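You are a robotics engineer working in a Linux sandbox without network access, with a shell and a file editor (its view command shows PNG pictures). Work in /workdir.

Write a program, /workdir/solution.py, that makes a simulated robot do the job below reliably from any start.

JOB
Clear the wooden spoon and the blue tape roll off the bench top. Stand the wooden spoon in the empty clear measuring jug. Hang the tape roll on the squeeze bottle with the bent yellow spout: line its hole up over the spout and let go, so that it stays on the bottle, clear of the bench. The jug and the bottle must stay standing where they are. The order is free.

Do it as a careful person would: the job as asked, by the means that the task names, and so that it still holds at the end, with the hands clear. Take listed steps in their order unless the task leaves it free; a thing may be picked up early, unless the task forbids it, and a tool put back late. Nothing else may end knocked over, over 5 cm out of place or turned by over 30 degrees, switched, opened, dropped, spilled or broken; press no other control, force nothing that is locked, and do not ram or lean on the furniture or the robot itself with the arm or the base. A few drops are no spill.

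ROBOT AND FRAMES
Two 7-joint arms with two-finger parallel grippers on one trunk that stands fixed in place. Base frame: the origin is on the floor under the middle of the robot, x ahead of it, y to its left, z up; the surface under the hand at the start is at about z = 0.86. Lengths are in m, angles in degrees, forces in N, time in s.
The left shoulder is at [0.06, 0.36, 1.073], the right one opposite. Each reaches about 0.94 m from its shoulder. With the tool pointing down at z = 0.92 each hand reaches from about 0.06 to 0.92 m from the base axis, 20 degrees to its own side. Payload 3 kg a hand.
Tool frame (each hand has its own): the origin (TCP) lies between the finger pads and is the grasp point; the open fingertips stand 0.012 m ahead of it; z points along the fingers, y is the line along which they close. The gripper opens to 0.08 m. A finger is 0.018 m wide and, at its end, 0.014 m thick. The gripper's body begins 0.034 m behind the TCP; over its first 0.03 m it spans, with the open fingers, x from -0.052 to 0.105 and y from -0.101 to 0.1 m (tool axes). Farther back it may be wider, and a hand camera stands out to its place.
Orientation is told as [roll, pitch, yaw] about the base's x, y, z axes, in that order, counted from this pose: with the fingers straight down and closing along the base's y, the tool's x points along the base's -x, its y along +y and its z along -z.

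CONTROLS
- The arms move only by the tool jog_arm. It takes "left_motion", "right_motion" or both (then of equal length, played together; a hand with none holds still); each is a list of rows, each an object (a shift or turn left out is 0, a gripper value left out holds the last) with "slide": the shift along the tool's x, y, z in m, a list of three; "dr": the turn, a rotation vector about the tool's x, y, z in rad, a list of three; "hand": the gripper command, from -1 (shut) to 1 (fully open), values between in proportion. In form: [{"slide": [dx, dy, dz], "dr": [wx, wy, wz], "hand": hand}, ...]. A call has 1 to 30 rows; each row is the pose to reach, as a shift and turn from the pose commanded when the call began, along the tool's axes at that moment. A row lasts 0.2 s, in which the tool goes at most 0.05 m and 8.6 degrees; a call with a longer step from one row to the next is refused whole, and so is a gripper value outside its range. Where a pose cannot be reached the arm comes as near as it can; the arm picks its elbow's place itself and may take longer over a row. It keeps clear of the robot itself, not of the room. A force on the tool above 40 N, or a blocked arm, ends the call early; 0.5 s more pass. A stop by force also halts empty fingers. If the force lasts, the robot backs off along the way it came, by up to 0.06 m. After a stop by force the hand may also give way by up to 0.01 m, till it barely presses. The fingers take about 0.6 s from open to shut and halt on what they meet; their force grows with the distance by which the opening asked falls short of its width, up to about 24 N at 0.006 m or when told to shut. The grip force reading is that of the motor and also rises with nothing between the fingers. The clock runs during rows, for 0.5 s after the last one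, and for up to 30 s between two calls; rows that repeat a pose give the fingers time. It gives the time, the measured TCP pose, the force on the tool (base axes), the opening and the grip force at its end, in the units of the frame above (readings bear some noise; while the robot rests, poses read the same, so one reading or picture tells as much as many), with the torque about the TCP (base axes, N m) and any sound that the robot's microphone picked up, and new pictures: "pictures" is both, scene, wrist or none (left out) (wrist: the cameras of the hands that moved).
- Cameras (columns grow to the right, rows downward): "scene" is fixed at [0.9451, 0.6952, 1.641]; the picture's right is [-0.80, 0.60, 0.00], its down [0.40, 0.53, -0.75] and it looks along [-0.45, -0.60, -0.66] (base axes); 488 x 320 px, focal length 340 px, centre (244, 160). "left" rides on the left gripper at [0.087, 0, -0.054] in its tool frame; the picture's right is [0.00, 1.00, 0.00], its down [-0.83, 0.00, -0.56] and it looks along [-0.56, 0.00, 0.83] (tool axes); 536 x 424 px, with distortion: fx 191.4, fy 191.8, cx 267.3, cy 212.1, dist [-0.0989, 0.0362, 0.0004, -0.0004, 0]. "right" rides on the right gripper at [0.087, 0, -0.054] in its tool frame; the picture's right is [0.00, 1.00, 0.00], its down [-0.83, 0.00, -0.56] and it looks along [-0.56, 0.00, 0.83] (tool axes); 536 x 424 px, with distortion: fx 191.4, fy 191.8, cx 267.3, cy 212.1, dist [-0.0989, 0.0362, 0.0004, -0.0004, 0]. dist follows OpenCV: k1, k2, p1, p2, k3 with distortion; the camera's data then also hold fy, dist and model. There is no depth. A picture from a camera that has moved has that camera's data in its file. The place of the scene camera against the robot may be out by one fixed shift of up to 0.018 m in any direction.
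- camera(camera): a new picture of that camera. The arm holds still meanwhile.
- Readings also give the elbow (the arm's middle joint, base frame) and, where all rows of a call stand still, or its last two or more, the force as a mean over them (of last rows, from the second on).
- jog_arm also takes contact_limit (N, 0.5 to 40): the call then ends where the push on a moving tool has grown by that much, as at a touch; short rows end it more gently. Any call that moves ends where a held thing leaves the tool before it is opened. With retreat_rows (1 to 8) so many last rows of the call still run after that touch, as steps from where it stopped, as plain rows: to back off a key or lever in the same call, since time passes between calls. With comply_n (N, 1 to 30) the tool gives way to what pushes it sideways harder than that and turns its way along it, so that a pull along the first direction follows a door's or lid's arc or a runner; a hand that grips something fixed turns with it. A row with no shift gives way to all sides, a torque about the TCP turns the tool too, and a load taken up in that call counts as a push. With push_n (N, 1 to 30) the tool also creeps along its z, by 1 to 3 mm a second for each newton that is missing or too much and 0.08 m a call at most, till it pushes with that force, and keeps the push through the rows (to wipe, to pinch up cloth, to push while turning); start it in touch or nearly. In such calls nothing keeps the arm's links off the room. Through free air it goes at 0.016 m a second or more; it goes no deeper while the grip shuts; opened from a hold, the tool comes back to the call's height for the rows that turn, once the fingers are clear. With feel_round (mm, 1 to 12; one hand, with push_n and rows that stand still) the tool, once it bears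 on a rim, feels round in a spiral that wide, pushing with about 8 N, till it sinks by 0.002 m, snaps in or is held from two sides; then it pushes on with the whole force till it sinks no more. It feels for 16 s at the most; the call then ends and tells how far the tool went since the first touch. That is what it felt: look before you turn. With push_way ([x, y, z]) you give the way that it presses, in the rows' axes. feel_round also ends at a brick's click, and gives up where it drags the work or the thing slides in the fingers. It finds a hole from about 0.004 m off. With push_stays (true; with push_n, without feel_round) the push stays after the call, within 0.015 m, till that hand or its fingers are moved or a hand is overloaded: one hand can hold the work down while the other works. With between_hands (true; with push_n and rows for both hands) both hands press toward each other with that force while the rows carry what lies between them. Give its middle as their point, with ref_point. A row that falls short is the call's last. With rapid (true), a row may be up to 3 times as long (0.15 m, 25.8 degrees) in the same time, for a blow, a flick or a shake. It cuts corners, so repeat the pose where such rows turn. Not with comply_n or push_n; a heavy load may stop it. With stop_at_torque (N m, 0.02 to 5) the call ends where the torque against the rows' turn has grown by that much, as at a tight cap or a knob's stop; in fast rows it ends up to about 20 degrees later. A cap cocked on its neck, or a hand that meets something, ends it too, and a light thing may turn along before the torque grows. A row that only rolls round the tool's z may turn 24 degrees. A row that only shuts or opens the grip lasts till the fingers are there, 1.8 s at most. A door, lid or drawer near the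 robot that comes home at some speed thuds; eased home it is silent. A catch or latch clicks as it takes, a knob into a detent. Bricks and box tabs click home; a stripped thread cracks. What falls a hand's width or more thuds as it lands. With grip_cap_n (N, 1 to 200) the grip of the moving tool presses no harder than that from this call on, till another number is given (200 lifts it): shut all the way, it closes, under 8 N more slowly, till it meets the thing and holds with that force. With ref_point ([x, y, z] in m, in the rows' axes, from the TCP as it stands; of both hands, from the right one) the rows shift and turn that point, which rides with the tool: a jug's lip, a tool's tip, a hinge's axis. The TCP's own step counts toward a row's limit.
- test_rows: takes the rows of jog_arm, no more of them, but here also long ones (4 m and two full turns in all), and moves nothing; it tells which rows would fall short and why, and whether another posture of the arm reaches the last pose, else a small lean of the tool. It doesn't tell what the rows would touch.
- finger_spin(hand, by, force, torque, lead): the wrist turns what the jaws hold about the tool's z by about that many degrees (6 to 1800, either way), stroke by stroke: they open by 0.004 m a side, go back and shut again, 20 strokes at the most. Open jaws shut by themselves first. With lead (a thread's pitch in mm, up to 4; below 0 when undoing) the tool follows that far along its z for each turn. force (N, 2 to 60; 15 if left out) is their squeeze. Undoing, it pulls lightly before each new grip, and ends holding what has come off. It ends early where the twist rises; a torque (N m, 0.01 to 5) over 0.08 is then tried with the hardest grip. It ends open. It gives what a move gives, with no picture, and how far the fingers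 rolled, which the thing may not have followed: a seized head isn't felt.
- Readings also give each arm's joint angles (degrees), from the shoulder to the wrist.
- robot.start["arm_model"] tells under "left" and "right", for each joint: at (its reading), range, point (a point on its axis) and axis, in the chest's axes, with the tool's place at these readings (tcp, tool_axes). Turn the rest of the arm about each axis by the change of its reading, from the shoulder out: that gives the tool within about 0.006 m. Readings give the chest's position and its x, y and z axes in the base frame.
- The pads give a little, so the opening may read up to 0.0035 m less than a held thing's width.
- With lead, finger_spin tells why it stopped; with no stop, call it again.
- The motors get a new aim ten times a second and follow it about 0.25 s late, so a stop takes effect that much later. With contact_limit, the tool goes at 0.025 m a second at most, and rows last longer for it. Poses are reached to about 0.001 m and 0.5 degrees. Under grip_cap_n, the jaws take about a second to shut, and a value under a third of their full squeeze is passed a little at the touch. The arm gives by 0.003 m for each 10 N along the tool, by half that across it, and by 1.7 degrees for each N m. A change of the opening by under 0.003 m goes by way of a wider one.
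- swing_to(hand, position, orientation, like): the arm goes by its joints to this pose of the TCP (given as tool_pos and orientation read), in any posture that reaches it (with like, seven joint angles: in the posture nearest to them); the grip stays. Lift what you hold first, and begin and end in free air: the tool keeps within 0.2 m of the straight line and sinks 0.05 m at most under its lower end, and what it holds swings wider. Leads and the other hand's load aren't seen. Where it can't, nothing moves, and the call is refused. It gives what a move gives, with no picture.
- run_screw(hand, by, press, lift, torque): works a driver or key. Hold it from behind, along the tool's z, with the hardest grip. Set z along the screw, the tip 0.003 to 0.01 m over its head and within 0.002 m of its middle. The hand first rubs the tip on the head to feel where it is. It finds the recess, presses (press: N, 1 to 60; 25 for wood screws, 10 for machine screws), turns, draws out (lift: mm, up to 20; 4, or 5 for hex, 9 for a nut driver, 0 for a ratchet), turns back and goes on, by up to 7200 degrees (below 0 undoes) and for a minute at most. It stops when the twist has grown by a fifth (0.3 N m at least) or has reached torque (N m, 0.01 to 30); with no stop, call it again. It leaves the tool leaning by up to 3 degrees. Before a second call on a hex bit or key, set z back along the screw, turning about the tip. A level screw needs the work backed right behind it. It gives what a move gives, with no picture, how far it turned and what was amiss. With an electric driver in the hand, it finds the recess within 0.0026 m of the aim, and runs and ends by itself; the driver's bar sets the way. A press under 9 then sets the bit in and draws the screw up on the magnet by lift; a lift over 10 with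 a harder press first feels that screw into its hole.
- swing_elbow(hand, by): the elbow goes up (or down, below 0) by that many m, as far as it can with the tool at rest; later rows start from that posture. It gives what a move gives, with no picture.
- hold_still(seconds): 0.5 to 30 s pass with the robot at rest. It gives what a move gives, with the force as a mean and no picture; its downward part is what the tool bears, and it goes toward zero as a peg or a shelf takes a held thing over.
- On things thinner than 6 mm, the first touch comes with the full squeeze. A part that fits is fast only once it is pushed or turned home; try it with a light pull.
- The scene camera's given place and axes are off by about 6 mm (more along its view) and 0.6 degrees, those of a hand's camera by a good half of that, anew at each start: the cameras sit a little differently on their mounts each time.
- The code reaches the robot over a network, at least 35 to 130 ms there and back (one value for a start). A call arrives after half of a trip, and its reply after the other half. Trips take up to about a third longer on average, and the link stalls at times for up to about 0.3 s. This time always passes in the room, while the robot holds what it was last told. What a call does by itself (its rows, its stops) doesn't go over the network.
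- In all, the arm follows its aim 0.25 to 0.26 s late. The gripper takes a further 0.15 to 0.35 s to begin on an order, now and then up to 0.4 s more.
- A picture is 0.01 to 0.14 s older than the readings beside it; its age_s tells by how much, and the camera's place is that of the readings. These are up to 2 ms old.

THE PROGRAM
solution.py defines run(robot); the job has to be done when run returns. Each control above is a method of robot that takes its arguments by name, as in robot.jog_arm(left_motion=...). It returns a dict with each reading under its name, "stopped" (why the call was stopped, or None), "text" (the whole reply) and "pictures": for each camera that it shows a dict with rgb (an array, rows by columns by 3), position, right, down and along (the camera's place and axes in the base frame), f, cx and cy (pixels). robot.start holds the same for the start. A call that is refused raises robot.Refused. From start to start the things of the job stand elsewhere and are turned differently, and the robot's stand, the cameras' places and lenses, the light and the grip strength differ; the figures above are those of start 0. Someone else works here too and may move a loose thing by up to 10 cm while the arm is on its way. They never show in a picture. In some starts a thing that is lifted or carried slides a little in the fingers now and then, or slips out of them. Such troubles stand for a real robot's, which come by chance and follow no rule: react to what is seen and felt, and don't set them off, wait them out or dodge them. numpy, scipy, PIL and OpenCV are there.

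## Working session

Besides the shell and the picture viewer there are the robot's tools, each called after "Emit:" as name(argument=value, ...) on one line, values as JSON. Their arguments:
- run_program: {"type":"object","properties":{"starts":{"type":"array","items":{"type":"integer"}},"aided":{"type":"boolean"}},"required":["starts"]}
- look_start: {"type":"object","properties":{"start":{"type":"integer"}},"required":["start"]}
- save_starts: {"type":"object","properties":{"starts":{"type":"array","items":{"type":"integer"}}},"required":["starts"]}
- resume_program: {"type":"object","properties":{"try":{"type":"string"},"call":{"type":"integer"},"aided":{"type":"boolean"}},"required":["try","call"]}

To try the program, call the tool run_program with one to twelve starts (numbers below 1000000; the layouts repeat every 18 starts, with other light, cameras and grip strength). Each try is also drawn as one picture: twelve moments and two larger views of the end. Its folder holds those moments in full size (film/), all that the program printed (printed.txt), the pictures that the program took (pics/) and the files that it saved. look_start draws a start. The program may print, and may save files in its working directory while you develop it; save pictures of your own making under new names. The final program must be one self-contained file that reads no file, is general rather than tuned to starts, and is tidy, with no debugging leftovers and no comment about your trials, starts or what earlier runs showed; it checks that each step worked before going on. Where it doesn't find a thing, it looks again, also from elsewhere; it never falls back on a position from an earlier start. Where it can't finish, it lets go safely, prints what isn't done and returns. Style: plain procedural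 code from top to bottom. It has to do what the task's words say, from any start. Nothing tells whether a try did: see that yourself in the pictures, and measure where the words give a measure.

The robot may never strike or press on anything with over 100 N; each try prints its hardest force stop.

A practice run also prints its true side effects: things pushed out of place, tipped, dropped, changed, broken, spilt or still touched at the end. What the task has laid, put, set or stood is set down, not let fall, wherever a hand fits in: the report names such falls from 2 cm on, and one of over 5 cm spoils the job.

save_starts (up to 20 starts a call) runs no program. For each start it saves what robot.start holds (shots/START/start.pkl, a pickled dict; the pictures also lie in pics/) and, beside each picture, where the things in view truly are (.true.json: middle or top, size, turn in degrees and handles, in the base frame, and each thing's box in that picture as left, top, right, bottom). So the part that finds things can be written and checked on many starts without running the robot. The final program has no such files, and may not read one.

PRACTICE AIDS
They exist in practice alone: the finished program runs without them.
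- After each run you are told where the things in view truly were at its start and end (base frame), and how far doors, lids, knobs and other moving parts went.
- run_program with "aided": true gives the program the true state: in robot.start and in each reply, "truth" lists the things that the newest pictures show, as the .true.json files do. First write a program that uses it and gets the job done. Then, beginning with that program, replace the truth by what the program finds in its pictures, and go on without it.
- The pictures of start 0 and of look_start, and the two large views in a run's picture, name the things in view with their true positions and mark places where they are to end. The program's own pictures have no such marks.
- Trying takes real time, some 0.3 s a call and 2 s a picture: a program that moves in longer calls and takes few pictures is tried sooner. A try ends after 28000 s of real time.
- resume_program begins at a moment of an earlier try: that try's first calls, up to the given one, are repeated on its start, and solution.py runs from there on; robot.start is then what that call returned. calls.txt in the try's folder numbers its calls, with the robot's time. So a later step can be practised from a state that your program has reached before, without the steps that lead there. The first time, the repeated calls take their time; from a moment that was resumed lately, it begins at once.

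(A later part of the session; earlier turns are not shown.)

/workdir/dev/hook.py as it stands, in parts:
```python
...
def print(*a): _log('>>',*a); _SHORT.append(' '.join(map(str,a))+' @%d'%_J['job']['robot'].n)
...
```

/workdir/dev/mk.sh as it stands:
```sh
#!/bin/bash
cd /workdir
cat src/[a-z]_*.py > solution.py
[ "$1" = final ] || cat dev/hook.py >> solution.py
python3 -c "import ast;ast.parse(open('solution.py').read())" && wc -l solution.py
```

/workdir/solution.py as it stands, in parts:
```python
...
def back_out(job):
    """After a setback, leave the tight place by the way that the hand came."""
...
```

Emit:
run_program(starts=[4014,4015,4016,4017,4018,4019,4020,4021,4022,4023,4024,4025])

```text
start 4014: the program ran to its end; ended at 397 s after 156 calls; force stops 0; side effects: none; picture: runs/053_start4014/film.png
truly, at the start (base frame, m): wooden spoon middle [0.586, -0.191, 0.868], turned 11.0 degrees; cloudy jug top [0.621, -0.419, 0.864], turned -107.0 degrees; masking tape roll middle [0.638, 0.416, 0.869], turned -83.0 degrees; wash bottle middle [0.575, 0.171, 0.965], turned 80.0 degrees; cloudy measuring jug middle [0.625, -0.406, 0.915], turned -107.0 degrees; upright clamp handle middle [0.907, 0.069, 1.062], slid to 0.0 (shut 0.0, open -0.043)
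truly, at the end (base frame, m): wooden spoon middle [0.593, -0.373, 0.983], turned -59.0 degrees; cloudy jug top [0.621, -0.419, 0.864], turned -107.0 degrees; masking tape roll middle [0.574, 0.17, 1.005], turned -54.0 degrees; wash bottle middle [0.575, 0.171, 0.965], turned 80.0 degrees
truly, parts that move: upright clamp handle slides from 0 (shut) to -43 (open) mm: 0 at the start, 0 to 0 on the way, 0 at the end; upright clamp screw turns from 0 (shut) to 3700 (open) degrees: 7.3 at the start, 7.3 to 7.3 on the way, 7.3 at the end; upright clamp pad slides from -58 (shut) to 42 (open) mm: 0.1 at the start, 0.1 to 0.1 on the way, 0.1 at the end; dispenser trigger turns from 0 (shut) to 8 (open) degrees: -0 at the start, -0 to -0 on the way, -0 at the end; upper belt switch turns from -50 (shut) to 50 (open) degrees: 0 at the start, 0 to 0 on the way, 0 at the end; lower belt switch turns from -50 (shut) to 50 (open) degrees: 0 at the start, 0 to 0 on the way, 0 at the end; belt speed switch turns from -45 (shut) to 45 (open) degrees: -45 at the start, -45 to -45 on the way, -45 at the end; middle clamp screw turns from 0 (shut) to 3700 (open) degrees: 7.3 at the start, 7.3 to 7.3 on the way, 7.3 at the end
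Setback: the tape has been moved
Setback: the tape is not in the fingers
While backing out: the left hand ended 0.060 m and 0 degrees short of its aim
Setback: the tape is not in the fingers
Done: the spoon is at the jug.
Done: the tape is at the bottle.

start 4015: the program ran to its end; ended at 266 s after 108 calls; force stops 0; side effects: none; picture: runs/053_start4015/film.png
truly, at the start (base frame, m): wooden spoon middle [0.783, -0.043, 0.868], turned -97.0 degrees; cloudy jug top [0.607, -0.212, 0.864], turned 15.0 degrees; masking tape roll middle [0.611, 0.215, 0.869], turned -138.0 degrees; wash bottle middle [0.779, 0.188, 0.965], turned -121.0 degrees; cloudy measuring jug middle [0.594, -0.215, 0.915], turned 15.0 degrees; upright clamp handle middle [0.957, 0.019, 1.062], slid to 0.0 (shut 0.0, open -0.043)
truly, at the end (base frame, m): wooden spoon middle [0.582, -0.164, 0.983], turned -61.0 degrees; cloudy jug top [0.607, -0.212, 0.864], turned 15.0 degrees; masking tape roll middle [0.78, 0.19, 1.004], turned 94.0 degrees; wash bottle middle [0.779, 0.188, 0.965], turned -121.0 degrees
truly, parts that move: upright clamp handle slides from 0 (shut) to -43 (open) mm: 0 at the start, 0 to 0 on the way, 0 at the end; upright clamp screw turns from 0 (shut) to 3700 (open) degrees: 7.3 at the start, 7.3 to 7.3 on the way, 7.3 at the end; upper belt switch turns from -50 (shut) to 50 (open) degrees: 0 at the start, 0 to 0 on the way, 0 at the end; lower belt switch turns from -50 (shut) to 50 (open) degrees: 0 at the start, 0 to 0 on the way, 0 at the end; belt speed switch turns from -45 (shut) to 45 (open) degrees: -45 at the start, -45 to -45 on the way, -45 at the end; upright clamp pad slides from -58 (shut) to 42 (open) mm: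 0.1 at the start, 0.1 to 0.1 on the way, 0.1 at the end; middle clamp screw turns from 0 (shut) to 3700 (open) degrees: 7.3 at the start, 7.3 to 7.3 on the way, 7.3 at the end; right clamp screw turns from 0 (shut) to 3700 (open) degrees: 7.3 at the start, 7.3 to 7.3 on the way, 7.3 at the end
Setback: the tape has been moved
Done: the spoon is at the jug.
Done: the tape is at the bottle.

start 4016: the program ran to its end; ended at 328 s after 131 calls; force stops 0; side effects: none; picture: runs/053_start4016/film.png
truly, at the start (base frame, m): wooden spoon middle [0.49, -0.005, 0.868], turned -75.0 degrees; cloudy jug top [0.5, -0.417, 0.864], turned -17.0 degrees; masking tape roll middle [0.534, 0.344, 0.869], turned 104.0 degrees; wash bottle middle [0.641, 0.177, 0.965], turned -95.0 degrees; upright clamp handle middle [0.807, 0.069, 1.062], slid to 0.0 (shut 0.0, open -0.043); upright clamp screw middle [0.818, 0.068, 0.986], turned to 7.3 degrees (shut 0.0, open 3700.0); cloudy measuring jug middle [0.487, -0.413, 0.915], turned -17.0 degrees; transparent beaker middle [0.919, 0.307, 0.946], turned 157.0 degrees; upright clamp middle [0.779, 0.067, 0.872], turned -89.0 degrees; upright clamp pad middle [0.818, 0.068, 0.882], slid to 0.0001 (shut -0.058, open 0.042)
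truly, at the end (base frame, m): wooden spoon middle [0.474, -0.369, 0.983], turned -60.0 degrees; cloudy jug top [0.5, -0.417, 0.864], turned -17.0 degrees; masking tape roll middle [0.641, 0.179, 1.004], turned -56.0 degrees; wash bottle middle [0.641, 0.177, 0.965], turned -95.0 degrees; cloudy measuring jug middle [0.487, -0.414, 0.915], turned -17.0 degrees
truly, parts that move: upright clamp handle slides from 0 (shut) to -43 (open) mm: 0 at the start, 0 to 0 on the way, 0 at the end; upright clamp screw turns from 0 (shut) to 3700 (open) degrees: 7.3 at the start, 7.3 to 7.3 on the way, 7.3 at the end; upright clamp pad slides from -58 (shut) to 42 (open) mm: 0.1 at the start, 0.1 to 0.1 on the way, 0.1 at the end; dispenser trigger turns from 0 (shut) to 8 (open) degrees: -0 at the start, -0 to -0 on the way, -0 at the end; upper belt switch turns from -50 (shut) to 50 (open) degrees: 0 at the start, 0 to 0 on the way, 0 at the end; lower belt switch turns from -50 (shut) to 50 (open) degrees: 0 at the start, 0 to 0 on the way, 0 at the end; belt speed switch turns from -45 (shut) to 45 (open) degrees: -45 at the start, -45 to -45 on the way, -45 at the end; middle clamp screw turns from 0 (shut) to 3700 (open) degrees: 7.3 at the start, 7.3 to 7.3 on the way, 7.3 at the end
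Setback: the tape has been moved
Setback: the tape is not in the fingers
Done: the spoon is at the jug.
Done: the tape is at the bottle.

start 4017: the program ran to its end; ended at 283 s after 113 calls; force stops 0; side effects: none; picture: runs/053_start4017/film.png
truly, at the start (base frame, m): wooden spoon middle [0.636, -0.007, 0.868], turned -17.0 degrees; cloudy jug top [0.617, -0.42, 0.864], turned 50.0 degrees; masking tape roll middle [0.693, 0.394, 0.869], turned -100.0 degrees; wash bottle middle [0.65, 0.164, 0.965], turned -67.0 degrees; cloudy measuring jug middle [0.608, -0.43, 0.915], turned 50.0 degrees; upright clamp handle middle [0.907, 0.069, 1.062], slid to 0.0 (shut 0.0, open -0.043)
truly, at the end (base frame, m): wooden spoon middle [0.586, -0.376, 0.983], turned -56.0 degrees; cloudy jug top [0.617, -0.42, 0.864], turned 50.0 degrees; masking tape roll middle [0.653, 0.167, 1.004], turned 139.0 degrees; wash bottle middle [0.65, 0.164, 0.965], turned -67.0 degrees
truly, parts that move: upright clamp handle slides from 0 (shut) to -43 (open) mm: 0 at the start, 0 to 0 on the way, 0 at the end; upright clamp screw turns from 0 (shut) to 3700 (open) degrees: 7.3 at the start, 7.3 to 7.3 on the way, 7.3 at the end; upright clamp pad slides from -58 (shut) to 42 (open) mm: 0.1 at the start, 0.1 to 0.1 on the way, 0.1 at the end; dispenser trigger turns from 0 (shut) to 8 (open) degrees: -0 at the start, -0 to -0 on the way, -0 at the end; upper belt switch turns from -50 (shut) to 50 (open) degrees: 0 at the start, 0 to 0 on the way, 0 at the end; lower belt switch turns from -50 (shut) to 50 (open) degrees: 0 at the start, 0 to 0 on the way, 0 at the end; belt speed switch turns from -45 (shut) to 45 (open) degrees: -45 at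 the start, -45 to -45 on the way, -45 at the end; middle clamp screw turns from 0 (shut) to 3700 (open) degrees: 7.3 at the start, 7.3 to 7.3 on the way, 7.3 at the end
Setback: the tape is not in the fingers
Done: the spoon is at the jug.
Done: the tape is at the bottle.

start 4018: the program ran to its end; ended at 218 s after 89 calls; force stops 0; side effects: none; picture: runs/053_start4018/film.png
truly, at the start (base frame, m): wooden spoon middle [0.717, -0.019, 0.868], turned -48.0 degrees; cloudy jug top [0.68, -0.431, 0.864], turned -31.0 degrees; masking tape roll middle [0.621, 0.449, 0.869], turned -155.0 degrees; wash bottle middle [0.57, 0.29, 0.965], turned 62.0 degrees; cloudy measuring jug middle [0.669, -0.424, 0.915], turned -31.0 degrees; upright clamp handle middle [0.957, 0.069, 1.062], slid to 0.0 (shut 0.0, open -0.043); upright clamp screw middle [0.968, 0.068, 0.986], turned to 7.3 degrees (shut 0.0, open 3700.0)
truly, at the end (base frame, m): wooden spoon middle [0.658, -0.382, 0.983], turned -65.0 degrees; masking tape roll middle [0.57, 0.288, 1.004], turned 27.0 degrees; wash bottle middle [0.57, 0.29, 0.965], turned 62.0 degrees
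truly, parts that move: upright clamp handle slides from 0 (shut) to -43 (open) mm: 0 at the start, 0 to 0 on the way, 0 at the end; upright clamp screw turns from 0 (shut) to 3700 (open) degrees: 7.3 at the start, 7.3 to 7.3 on the way, 7.3 at the end; upper belt switch turns from -50 (shut) to 50 (open) degrees: 0 at the start, 0 to 0 on the way, 0 at the end; lower belt switch turns from -50 (shut) to 50 (open) degrees: 0 at the start, 0 to 0 on the way, 0 at the end; belt speed switch turns from -45 (shut) to 45 (open) degrees: -45 at the start, -45 to -45 on the way, -45 at the end; upright clamp pad slides from -58 (shut) to 42 (open) mm: 0.1 at the start, 0.1 to 0.1 on the way, 0.1 at the end; middle clamp screw turns from 0 (shut) to 3700 (open) degrees: 7.3 at the start, 7.3 to 7.3 on the way, 7.3 at the end; right clamp screw turns from 0 (shut) to 3700 (open) degrees: 7.3 at the start, 7.3 to 7.3 on the way, 7.3 at the end
Done: the spoon is at the jug.
Done: the tape is at the bottle.

start 4019: the program ran to its end; ended at 288 s after 113 calls; force stops 0; side effects: none; picture: runs/053_start4019/film.png
truly, at the start (base frame, m): wooden spoon middle [0.732, -0.047, 0.868], turned -91.0 degrees; cloudy jug top [0.575, -0.185, 0.864], turned 20.0 degrees; masking tape roll middle [0.743, 0.331, 0.869], turned -23.0 degrees; wash bottle middle [0.592, 0.005, 0.965], turned -108.0 degrees; cloudy measuring jug middle [0.563, -0.19, 0.915], turned 20.0 degrees
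truly, at the end (base frame, m): wooden spoon middle [0.617, -0.218, 0.983], turned 144.0 degrees; masking tape roll middle [0.592, 0.007, 1.004], turned 10.0 degrees; wash bottle middle [0.592, 0.005, 0.965], turned -108.0 degrees
truly, parts that move: upright clamp handle slides from 0 (shut) to -43 (open) mm: 0 at the start, 0 to 0 on the way, 0 at the end; upright clamp screw turns from 0 (shut) to 3700 (open) degrees: 7.3 at the start, 7.3 to 7.3 on the way, 7.3 at the end; upright clamp pad slides from -58 (shut) to 42 (open) mm: 0.1 at the start, 0.1 to 0.1 on the way, 0.1 at the end; dispenser trigger turns from 0 (shut) to 8 (open) degrees: -0 at the start, -0 to -0 on the way, -0 at the end; upper belt switch turns from -50 (shut) to 50 (open) degrees: 0 at the start, 0 to 0 on the way, 0 at the end; lower belt switch turns from -50 (shut) to 50 (open) degrees: 0 at the start, 0 to 0 on the way, 0 at the end; belt speed switch turns from -45 (shut) to 45 (open) degrees: -45 at the start, -45 to -45 on the way, -45 at the end; middle clamp screw turns from 0 (shut) to 3700 (open) degrees: 7.3 at the start, 7.3 to 7.3 on the way, 7.3 at the end
Done: the spoon is at the jug.
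Done: the tape is at the bottle.

start 4020: the program ran to its end; ended at 265 s after 109 calls; force stops 0; side effects: none; picture: runs/053_start4020/film.png
truly, at the start (base frame, m): wooden spoon middle [0.628, -0.003, 0.868], turned 83.0 degrees; cloudy jug top [0.55, -0.426, 0.864], turned -151.0 degrees; masking tape roll middle [0.787, 0.382, 0.869], turned -171.0 degrees; wash bottle middle [0.73, 0.149, 0.965], turned -90.0 degrees; cloudy measuring jug middle [0.562, -0.42, 0.915], turned -151.0 degrees
truly, at the end (base frame, m): wooden spoon middle [0.523, -0.378, 0.982], turned -61.0 degrees; masking tape roll middle [0.732, 0.151, 1.004], turned 161.0 degrees; wash bottle middle [0.73, 0.149, 0.965], turned -90.0 degrees
truly, parts that move: upright clamp handle slides from 0 (shut) to -43 (open) mm: 0 at the start, 0 to 0 on the way, 0 at the end; upright clamp screw turns from 0 (shut) to 3700 (open) degrees: 7.3 at the start, 7.3 to 7.3 on the way, 7.3 at the end; upright clamp pad slides from -58 (shut) to 42 (open) mm: 0.1 at the start, 0.1 to 0.1 on the way, 0.1 at the end; dispenser trigger turns from 0 (shut) to 8 (open) degrees: -0 at the start, -0 to -0 on the way, -0 at the end; upper belt switch turns from -50 (shut) to 50 (open) degrees: 0 at the start, 0 to 0 on the way, 0 at the end; lower belt switch turns from -50 (shut) to 50 (open) degrees: 0 at the start, 0 to 0 on the way, 0 at the end; belt speed switch turns from -45 (shut) to 45 (open) degrees: -45 at the start, -45 to -45 on the way, -45 at the end; middle clamp screw turns from 0 (shut) to 3700 (open) degrees: 7.3 at the start, 7.3 to 7.3 on the way, 7.3 at the end
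Setback: the spoon has been moved
Done: the spoon is at the jug.
Done: the tape is at the bottle.

start 4021: the program ran to its end; ended at 342 s after 132 calls; force stops 0; side effects: none; picture: runs/053_start4021/film.png
truly, at the start (base frame, m): wooden spoon middle [0.589, 0.099, 0.868], turned 113.0 degrees; cloudy jug top [0.751, -0.391, 0.864], turned 113.0 degrees; masking tape roll middle [0.862, 0.377, 0.869], turned -140.0 degrees; wash bottle middle [0.753, 0.163, 0.965], turned -179.0 degrees
truly, at the end (base frame, m): wooden spoon middle [0.731, -0.442, 0.982], turned 69.0 degrees; cloudy jug top [0.751, -0.391, 0.864], turned 113.0 degrees; masking tape roll middle [0.753, 0.163, 1.004], turned 137.0 degrees; wash bottle middle [0.753, 0.163, 0.965], turned -179.0 degrees
truly, parts that move: upright clamp handle slides from 0 (shut) to -43 (open) mm: 0 at the start, 0 to 0 on the way, 0 at the end; upright clamp screw turns from 0 (shut) to 3700 (open) degrees: 7.3 at the start, 7.3 to 7.3 on the way, 7.3 at the end; upper belt switch turns from -50 (shut) to 50 (open) degrees: 0 at the start, 0 to 0 on the way, 0 at the end; lower belt switch turns from -50 (shut) to 50 (open) degrees: 0 at the start, 0 to 0 on the way, 0 at the end; belt speed switch turns from -45 (shut) to 45 (open) degrees: -45 at the start, -45 to -45 on the way, -45 at the end; upright clamp pad slides from -58 (shut) to 42 (open) mm: 0.1 at the start, 0.1 to 0.1 on the way, 0.1 at the end; middle clamp screw turns from 0 (shut) to 3700 (open) degrees: 7.3 at the start, 7.3 to 7.3 on the way, 7.3 at the end; right clamp screw turns from 0 (shut) to 3700 (open) degrees: 7.3 at the start, 7.3 to 7.3 on the way, 7.3 at the end
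Setback: the spoon is not in the fingers
Done: the spoon is at the jug.
Done: the tape is at the bottle.

start 4022: the program ran to its end; ended at 211 s after 89 calls; force stops 0; side effects: none; picture: runs/053_start4022/film.png
truly, at the start (base frame, m): wooden spoon middle [0.558, 0.012, 0.868], turned -89.0 degrees; cloudy jug top [0.585, -0.247, 0.864], turned 3.0 degrees; masking tape roll middle [0.72, 0.443, 0.869], turned -150.0 degrees; wash bottle middle [0.532, 0.226, 0.965], turned -168.0 degrees; cloudy measuring jug middle [0.572, -0.248, 0.915], turned 3.0 degrees; upright clamp handle middle [0.857, 0.069, 1.062], slid to 0.0 (shut 0.0, open -0.043); dispenser trigger middle [0.987, -0.17, 1.057], turned to -0.0 degrees (shut 0.0, open 8.0); upright clamp screw middle [0.868, 0.068, 0.986], turned to 7.3 degrees (shut 0.0, open 3700.0)
truly, at the end (base frame, m): wooden spoon middle [0.627, -0.282, 0.983], turned 141.0 degrees; cloudy jug top [0.585, -0.247, 0.864], turned 3.0 degrees; masking tape roll middle [0.531, 0.228, 1.004], turned 146.0 degrees; wash bottle middle [0.532, 0.226, 0.965], turned -168.0 degrees
truly, parts that move: upright clamp handle slides from 0 (shut) to -43 (open) mm: 0 at the start, 0 to 0 on the way, 0 at the end; dispenser trigger turns from 0 (shut) to 8 (open) degrees: -0 at the start, -0 to -0 on the way, -0 at the end; upright clamp screw turns from 0 (shut) to 3700 (open) degrees: 7.3 at the start, 7.3 to 7.3 on the way, 7.3 at the end; upright clamp pad slides from -58 (shut) to 42 (open) mm: 0.1 at the start, 0.1 to 0.1 on the way, 0.1 at the end; upper belt switch turns from -50 (shut) to 50 (open) degrees: 0 at the start, 0 to 0 on the way, 0 at the end; lower belt switch turns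 from -50 (shut) to 50 (open) degrees: 0 at the start, 0 to 0 on the way, 0 at the end; belt speed switch turns from -45 (shut) to 45 (open) degrees: -45 at the start, -45 to -45 on the way, -45 at the end; middle clamp screw turns from 0 (shut) to 3700 (open) degrees: 7.3 at the start, 7.3 to 7.3 on the way, 7.3 at the end
Done: the spoon is at the jug.
Done: the tape is at the bottle.

start 4023: the program ran to its end; ended at 222 s after 91 calls; force stops 0; side effects: none; picture: runs/053_start4023/film.png
truly, at the start (base frame, m): wooden spoon middle [0.653, -0.141, 0.868], turned -87.0 degrees; cloudy jug top [0.537, -0.403, 0.864], turned -92.0 degrees; masking tape roll middle [0.654, 0.317, 0.869], turned 62.0 degrees; wash bottle middle [0.654, 0.162, 0.965], turned 180.0 degrees; cloudy measuring jug middle [0.537, -0.39, 0.915], turned -92.0 degrees
truly, at the end (base frame, m): wooden spoon middle [0.51, -0.357, 0.983], turned -60.0 degrees; cloudy jug top [0.537, -0.403, 0.864], turned -92.0 degrees; masking tape roll middle [0.656, 0.159, 1.004], turned -154.0 degrees; wash bottle middle [0.654, 0.162, 0.965], turned 180.0 degrees
truly, parts that move: upright clamp handle slides from 0 (shut) to -43 (open) mm: 0 at the start, 0 to 0 on the way, 0 at the end; upright clamp screw turns from 0 (shut) to 3700 (open) degrees: 7.3 at the start, 7.3 to 7.3 on the way, 7.3 at the end; upright clamp pad slides from -58 (shut) to 42 (open) mm: 0.1 at the start, 0.1 to 0.1 on the way, 0.1 at the end; dispenser trigger turns from 0 (shut) to 8 (open) degrees: -0 at the start, -0 to -0 on the way, -0 at the end; upper belt switch turns from -50 (shut) to 50 (open) degrees: 0 at the start, 0 to 0 on the way, 0 at the end; lower belt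 switch turns from -50 (shut) to 50 (open) degrees: 0 at the start, 0 to 0 on the way, 0 at the end; belt speed switch turns from -45 (shut) to 45 (open) degrees: -45 at the start, -45 to -45 on the way, -45 at the end; middle clamp screw turns from 0 (shut) to 3700 (open) degrees: 7.3 at the start, 7.3 to 7.3 on the way, 7.3 at the end
Done: the spoon is at the jug.
Done: the tape is at the bottle.

start 4024: the program ran to its end; ended at 213 s after 89 calls; force stops 0; side effects: none; picture: runs/053_start4024/film.png
truly, at the start (base frame, m): wooden spoon middle [0.601, 0.088, 0.868], turned -41.0 degrees; cloudy jug top [0.699, -0.253, 0.864], turned 79.0 degrees; masking tape roll middle [0.755, 0.367, 0.869], turned 148.0 degrees; wash bottle middle [0.78, 0.199, 0.965], turned -90.0 degrees; cloudy measuring jug middle [0.696, -0.266, 0.915], turned 79.0 degrees; upright clamp handle middle [0.957, 0.069, 1.062], slid to 0.0 (shut 0.0, open -0.043)
truly, at the end (base frame, m): wooden spoon middle [0.668, -0.208, 0.982], turned -56.0 degrees; masking tape roll middle [0.785, 0.201, 1.004], turned 139.0 degrees; wash bottle middle [0.781, 0.199, 0.965], turned -91.0 degrees
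truly, parts that move: upright clamp handle slides from 0 (shut) to -43 (open) mm: 0 at the start, 0 to 0 on the way, 0 at the end; upright clamp screw turns from 0 (shut) to 3700 (open) degrees: 7.3 at the start, 7.3 to 7.3 on the way, 7.3 at the end; upper belt switch turns from -50 (shut) to 50 (open) degrees: 0 at the start, 0 to 0 on the way, 0 at the end; lower belt switch turns from -50 (shut) to 50 (open) degrees: 0 at the start, 0 to 0 on the way, 0 at the end; belt speed switch turns from -45 (shut) to 45 (open) degrees: -45 at the start, -45 to -45 on the way, -45 at the end; upright clamp pad slides from -58 (shut) to 42 (open) mm: 0.1 at the start, 0.1 to 0.1 on the way, 0.1 at the end; dispenser trigger turns from 0 (shut) to 8 (open) degrees: -0 at the start, -0 to -0 on the way, -0 at the end
Done: the spoon is at the jug.
Done: the tape is at the bottle.

start 4025: the program ran to its end; ended at 281 s after 109 calls; force stops 0; side effects: none; picture: runs/053_start4025/film.png
truly, at the start (base frame, m): wooden spoon middle [0.563, 0.124, 0.868], turned -131.0 degrees; cloudy jug top [0.559, -0.233, 0.864], turned -14.0 degrees; masking tape roll middle [0.557, 0.434, 0.869], turned -18.0 degrees; wash bottle middle [0.73, 0.249, 0.965], turned -90.0 degrees; cloudy measuring jug middle [0.546, -0.23, 0.915], turned -14.0 degrees
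truly, at the end (base frame, m): wooden spoon middle [0.588, -0.28, 0.982], turned 124.0 degrees; masking tape roll middle [0.732, 0.251, 1.004], turned -132.0 degrees; wash bottle middle [0.73, 0.249, 0.965], turned -90.0 degrees
truly, parts that move: upright clamp handle slides from 0 (shut) to -43 (open) mm: 0 at the start, 0 to 0 on the way, 0 at the end; upright clamp screw turns from 0 (shut) to 3700 (open) degrees: 7.3 at the start, 7.3 to 7.3 on the way, 7.3 at the end; upright clamp pad slides from -58 (shut) to 42 (open) mm: 0.1 at the start, 0.1 to 0.1 on the way, 0.1 at the end; dispenser trigger turns from 0 (shut) to 8 (open) degrees: -0 at the start, -0 to -0 on the way, -0 at the end; upper belt switch turns from -50 (shut) to 50 (open) degrees: 0 at the start, 0 to 0 on the way, 0 at the end; lower belt switch turns from -50 (shut) to 50 (open) degrees: 0 at the start, 0 to 0 on the way, 0 at the end; belt speed switch turns from -45 (shut) to 45 (open) degrees: -45 at the start, -45 to -45 on the way, -45 at the end; middle clamp screw turns from 0 (shut) to 3700 (open) degrees: 7.3 at the start, 7.3 to 7.3 on the way, 7.3 at the end
Setback: the spoon has been moved
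Done: the spoon is at the jug.
Done: the tape is at the bottle.
```

```bash
cd /workdir && cat dev/t25.py; OMP_NUM_THREADS=1 python3 dev/t25.py 053; ls runs/053_start4014 runs/053_start4014/film; cut -c1-230 runs/053_start4014/calls.txt | sed -n 72,110p
```

```text
import sys,glob,numpy as np
from PIL import Image,ImageDraw
ims=[]
for r in sorted(glob.glob(f'runs/{sys.argv[1]}_*')):
    im=Image.open(r+'/film.png').convert('RGB').crop((15,600,625,1000)).resize((488,320)); ImageDraw.Draw(im).text((4,4),r[5:],fill=(255,0,0)); ims.append(np.array(im))
while len(ims)%3: ims.append(0*ims[0])
Image.fromarray(np.vstack([np.hstack(ims[i:i+3]) for i in range(0,len(ims),3)])).save(f'pics/ends_{sys.argv[1]}.png')
runs/053_start4014:
calls.txt
film
film.png
pics
printed.txt
solution.py

runs/053_start4014/film:
00_0s.png
01_20s.png
02_40s.png
03_69s.png
04_91s.png
05_113s.png
06_139s.png
07_177s.png
08_212s.png
09_285s.png
10_346s.png
11_397s.png
72 182.0 s camera
73 185.9 s jog_arm
74 186.0 s camera
75 189.3 s jog_arm
76 190.8 s jog_arm
77 193.4 s jog_arm
78 194.3 s jog_arm
79 198.1 s jog_arm
80 199.7 s jog_arm
81 200.7 s jog_arm
82 205.2 s jog_arm
83 205.4 s camera
84 208.5 s jog_arm
85 208.6 s camera
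86 211.8 s jog_arm
87 216.3 s jog_arm
88 216.5 s camera
89 219.6 s jog_arm
90 219.8 s camera
91 222.9 s jog_arm
92 236.9 s jog_arm
93 242.0 s jog_arm
94 243.4 s swing_to
95 243.5 s camera
96 247.2 s jog_arm
97 247.3 s camera
98 250.8 s jog_arm
99 252.3 s jog_arm
100 254.9 s jog_arm
101 255.0 s camera
102 258.1 s jog_arm
103 261.9 s jog_arm
104 266.1 s jog_arm
105 267.9 s jog_arm
106 268.9 s jog_arm
107 273.4 s jog_arm
108 273.6 s camera
109 276.7 s jog_arm
110 276.8 s camera
```

View /workdir/pics/ends_053.png

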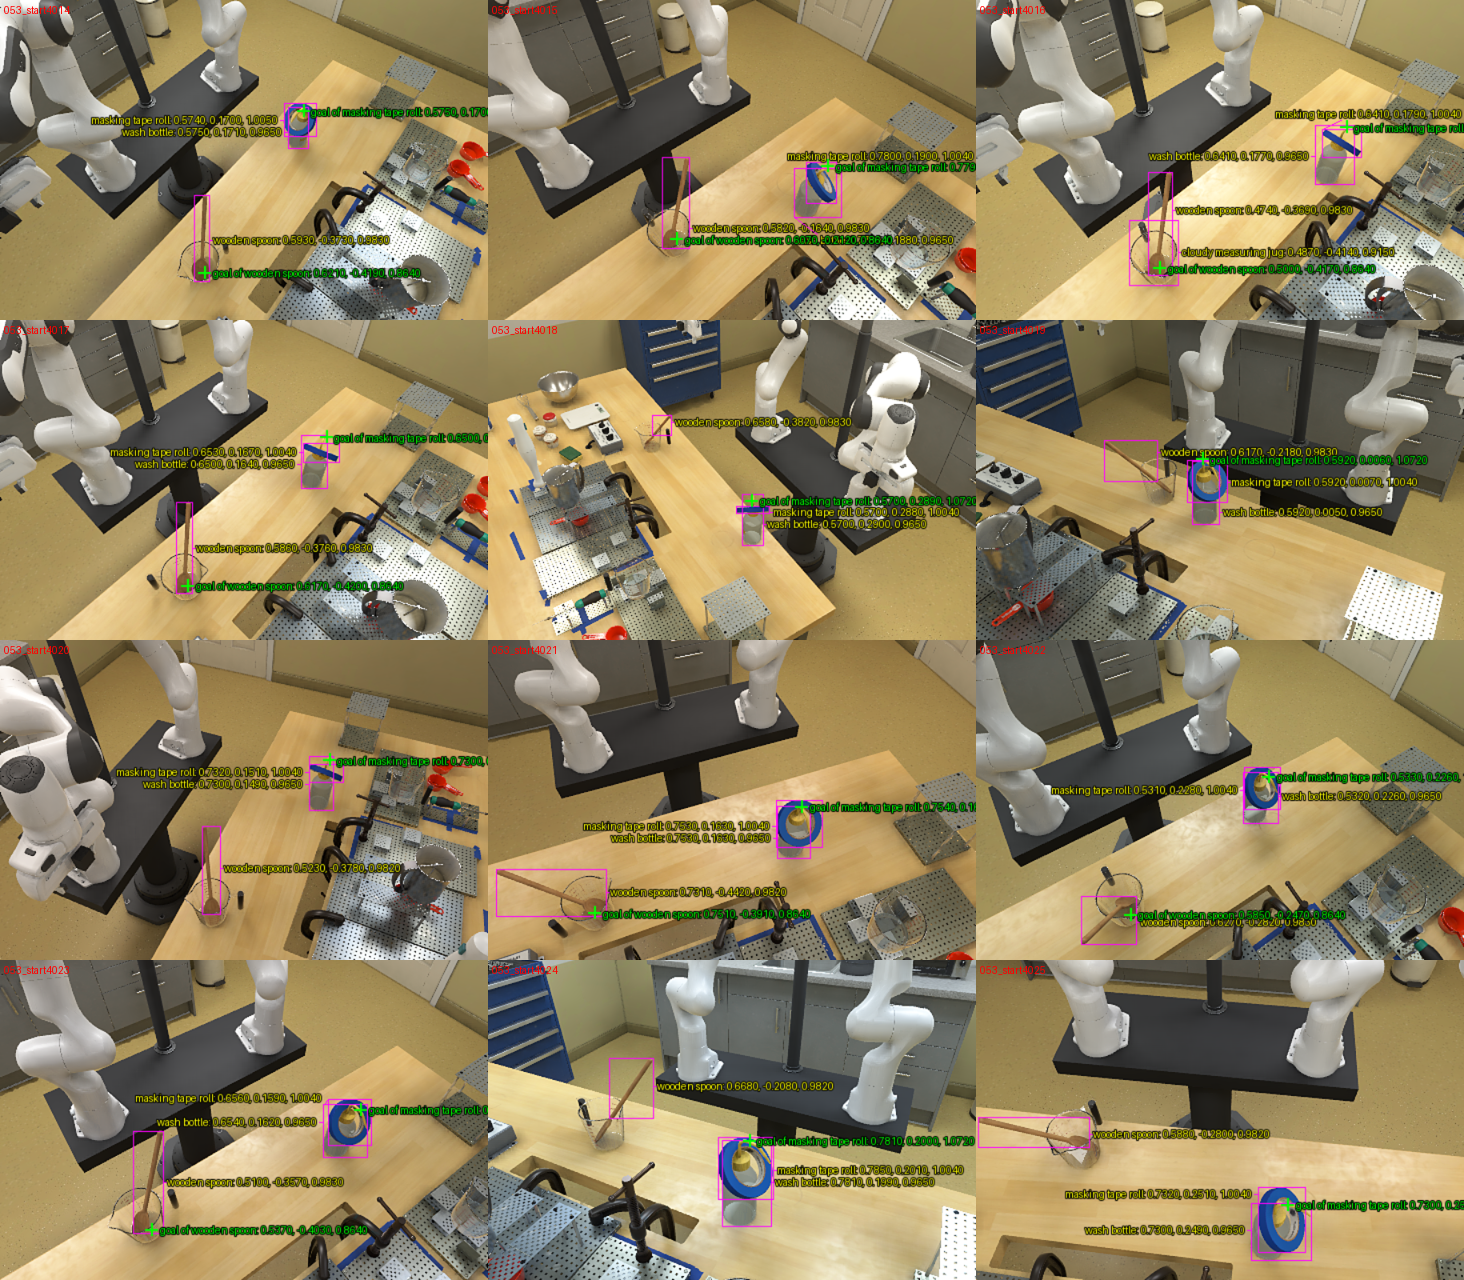

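```bash
cd /workdir && cp final_v2.py solution.py && cat >> solution.py <<'E'
def run(robot):
    print(robot.start['text'][:700])
    job={'robot':robot,'now':robot.start,'held':None,'hand':'left'}
    back_out(job)
    print(job['now']['text'][:700])
E
```

```text
(no output)
```

Emit:
resume_program(try="053_start4014", call=77)

```text
start 4014: the program ran to its end; ended at 194 s after 1 calls; force stops 0; side effects: none; picture: runs/054_start4014/film.png
truly, at the start (base frame, m): wooden spoon middle [0.586, -0.191, 0.868], turned 11.0 degrees; cloudy jug top [0.621, -0.419, 0.864], turned -107.0 degrees; masking tape roll middle [0.638, 0.416, 0.869], turned -83.0 degrees; wash bottle middle [0.575, 0.171, 0.965], turned 80.0 degrees; cloudy measuring jug middle [0.625, -0.406, 0.915], turned -107.0 degrees; upright clamp handle middle [0.907, 0.069, 1.062], slid to 0.0 (shut 0.0, open -0.043)
truly, at the end (base frame, m): wooden spoon middle [0.593, -0.373, 0.983], turned -59.0 degrees; cloudy jug top [0.621, -0.419, 0.864], turned -107.0 degrees; masking tape roll middle [0.536, 0.387, 0.869], turned -88.0 degrees; wash bottle middle [0.575, 0.171, 0.965], turned 80.0 degrees
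truly, parts that move: upright clamp handle slides from 0 (shut) to -43 (open) mm: 0 at the start, 0 to 0 on the way, 0 at the end; upright clamp screw turns from 0 (shut) to 3700 (open) degrees: 7.3 at the start, 7.3 to 7.3 on the way, 7.3 at the end; upright clamp pad slides from -58 (shut) to 42 (open) mm: 0.1 at the start, 0.1 to 0.1 on the way, 0.1 at the end; dispenser trigger turns from 0 (shut) to 8 (open) degrees: -0 at the start, -0 to -0 on the way, -0 at the end; upper belt switch turns from -50 (shut) to 50 (open) degrees: 0 at the start, 0 to 0 on the way, 0 at the end; lower belt switch turns from -50 (shut) to 50 (open) degrees: 0 at the start, 0 to 0 on the way, 0 at the end; belt speed switch turns from -45 (shut) to 45 (open) degrees: -45 at the start, -45 to -45 on the way, -45 at the end; middle clamp screw turns from 0 (shut) to 3700 (open) degrees: 7.3 at the start, 7.3 to 7.3 on the way, 7.3 at the end
t: 193.4
left_tool_pos: [0.5344, 0.3486, 0.9675]
left_orientation: [-0.2, 20.1, -45.0]
left_wrist_force: [0.2, -0.8, 0.0]
left_torque: [-0.01, -0.01, -0.01]
left_gripper_width: 0.0
left_grasp_force: 20.2
left_joint angles: [6.4, 4.0, -0.7, 127.9, -13.7, 64.7, -31.7]
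left_elbow: [0.1622, 0.3477, 1.3828]
right_tool_pos: [0.3504, -0.6193, 1.2685]
right_orientation: [0.3, 0.0, 0.1]
right_wrist_force: [0.3, -0.1, -0.4]
right_torque: [0.0, -0.01, 0.0]
right_gripper_width: 0.0802
right_grasp_force: 0.0
right_joint angles: [-34.5, -29.1, -5.3, 118.4, -2.4, 90.9, -39.3]
right_elbow: [-0.0139, -0.3196, 1.3884]
left joints allow a turn about the tool's z of: [170.0, -150.0]
chest position: [-0.0001, 0.
While backing out: the left hand ended 0.060 m and 0 degrees short of its aim
t: 194.3
left_tool_pos: [0.5342, 0.3487, 0.9677]
left_orientation: [-0.2, 20.1, -45.0]
left_wrist_force: [0.0, 0.1, 0.4]
left_torque: [0.0, -0.05, 0.01]
left_gripper_width: 0.0
left_grasp_force: 19.9
left_joint angles: [6.4, 3.9, -0.7, 127.9, -13.7, 64.7, -31.7]
left_elbow: [0.164, 0.3502, 1.385]
right_tool_pos: [0.3504, -0.6193, 1.2685]
right_orientation: [0.3, 0.0, 0.1]
right_wrist_force: [0.2, -0.8, 0.6]
right_torque: [-0.03, -0.01, -0.04]
right_gripper_width: 0.0802
right_grasp_force: 0.1
right_joint angles: [-34.5, -29.1, -5.3, 118.4, -2.4, 90.9, -39.3]
right_elbow: [-0.0139, -0.3196, 1.3884]
left joints allow a turn about the tool's z of: [170.0, -150.0]
chest position: [-0.0002, 0.0,
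```

```bash
cd /workdir && cp final_v2.py solution.py && cat >> solution.py <<'E'
def run(robot):
    print(robot.start['stopped'],'|',robot.start['text'][850:])
    job={'robot':robot,'now':robot.start,'held':None,'hand':'left'}
    back_out(job)
    print(job['now']['stopped'],'|',job['now']['text'][850:])
E
grep -h "STOP" runs/04[2-9]*/log.txt runs/05[0-2]*/log.txt | cut -d' ' -f4- | sed 's/[0-9.]\+/N/g' | sort | uniq -c | sort -rn | cut -c1-260
```

```text
     30 stopped in row N (left hand): the held thing left the tool; the commanded pose is now the measured one
      8 stopped in row N (right hand): the held thing left the tool; the commanded pose is now the measured one
      3 stopped in row N (right hand): the force on the tool changed by as much as was asked; the commanded pose now lies on the row's line, as far along as the tool got
```

Emit:
resume_program(try="053_start4014", call=77)

```text
start 4014: the program ran to its end; ended at 194 s after 1 calls; force stops 0; side effects: none; picture: runs/055_start4014/film.png
truly, at the start (base frame, m): wooden spoon middle [0.586, -0.191, 0.868], turned 11.0 degrees; cloudy jug top [0.621, -0.419, 0.864], turned -107.0 degrees; masking tape roll middle [0.638, 0.416, 0.869], turned -83.0 degrees; wash bottle middle [0.575, 0.171, 0.965], turned 80.0 degrees; cloudy measuring jug middle [0.625, -0.406, 0.915], turned -107.0 degrees; upright clamp handle middle [0.907, 0.069, 1.062], slid to 0.0 (shut 0.0, open -0.043)
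truly, at the end (base frame, m): wooden spoon middle [0.593, -0.373, 0.983], turned -59.0 degrees; cloudy jug top [0.621, -0.419, 0.864], turned -107.0 degrees; masking tape roll middle [0.536, 0.387, 0.869], turned -88.0 degrees; wash bottle middle [0.575, 0.171, 0.965], turned 80.0 degrees
truly, parts that move: upright clamp handle slides from 0 (shut) to -43 (open) mm: 0 at the start, 0 to 0 on the way, 0 at the end
None | 
While backing out: the left hand ended 0.060 m and 0 degrees short of its aim
stopped in row 2 (left hand): the held thing left the tool; the commanded pose is now the measured one | d pose is now the measured one
```

```bash
cd /workdir && bash dev/mk.sh final && md5sum solution.py final_v2.py
```

```text
1352 solution.py
313c35df7e12312f4eb053b60fc4e213  solution.py
313c35df7e12312f4eb053b60fc4e213  final_v2.py
```

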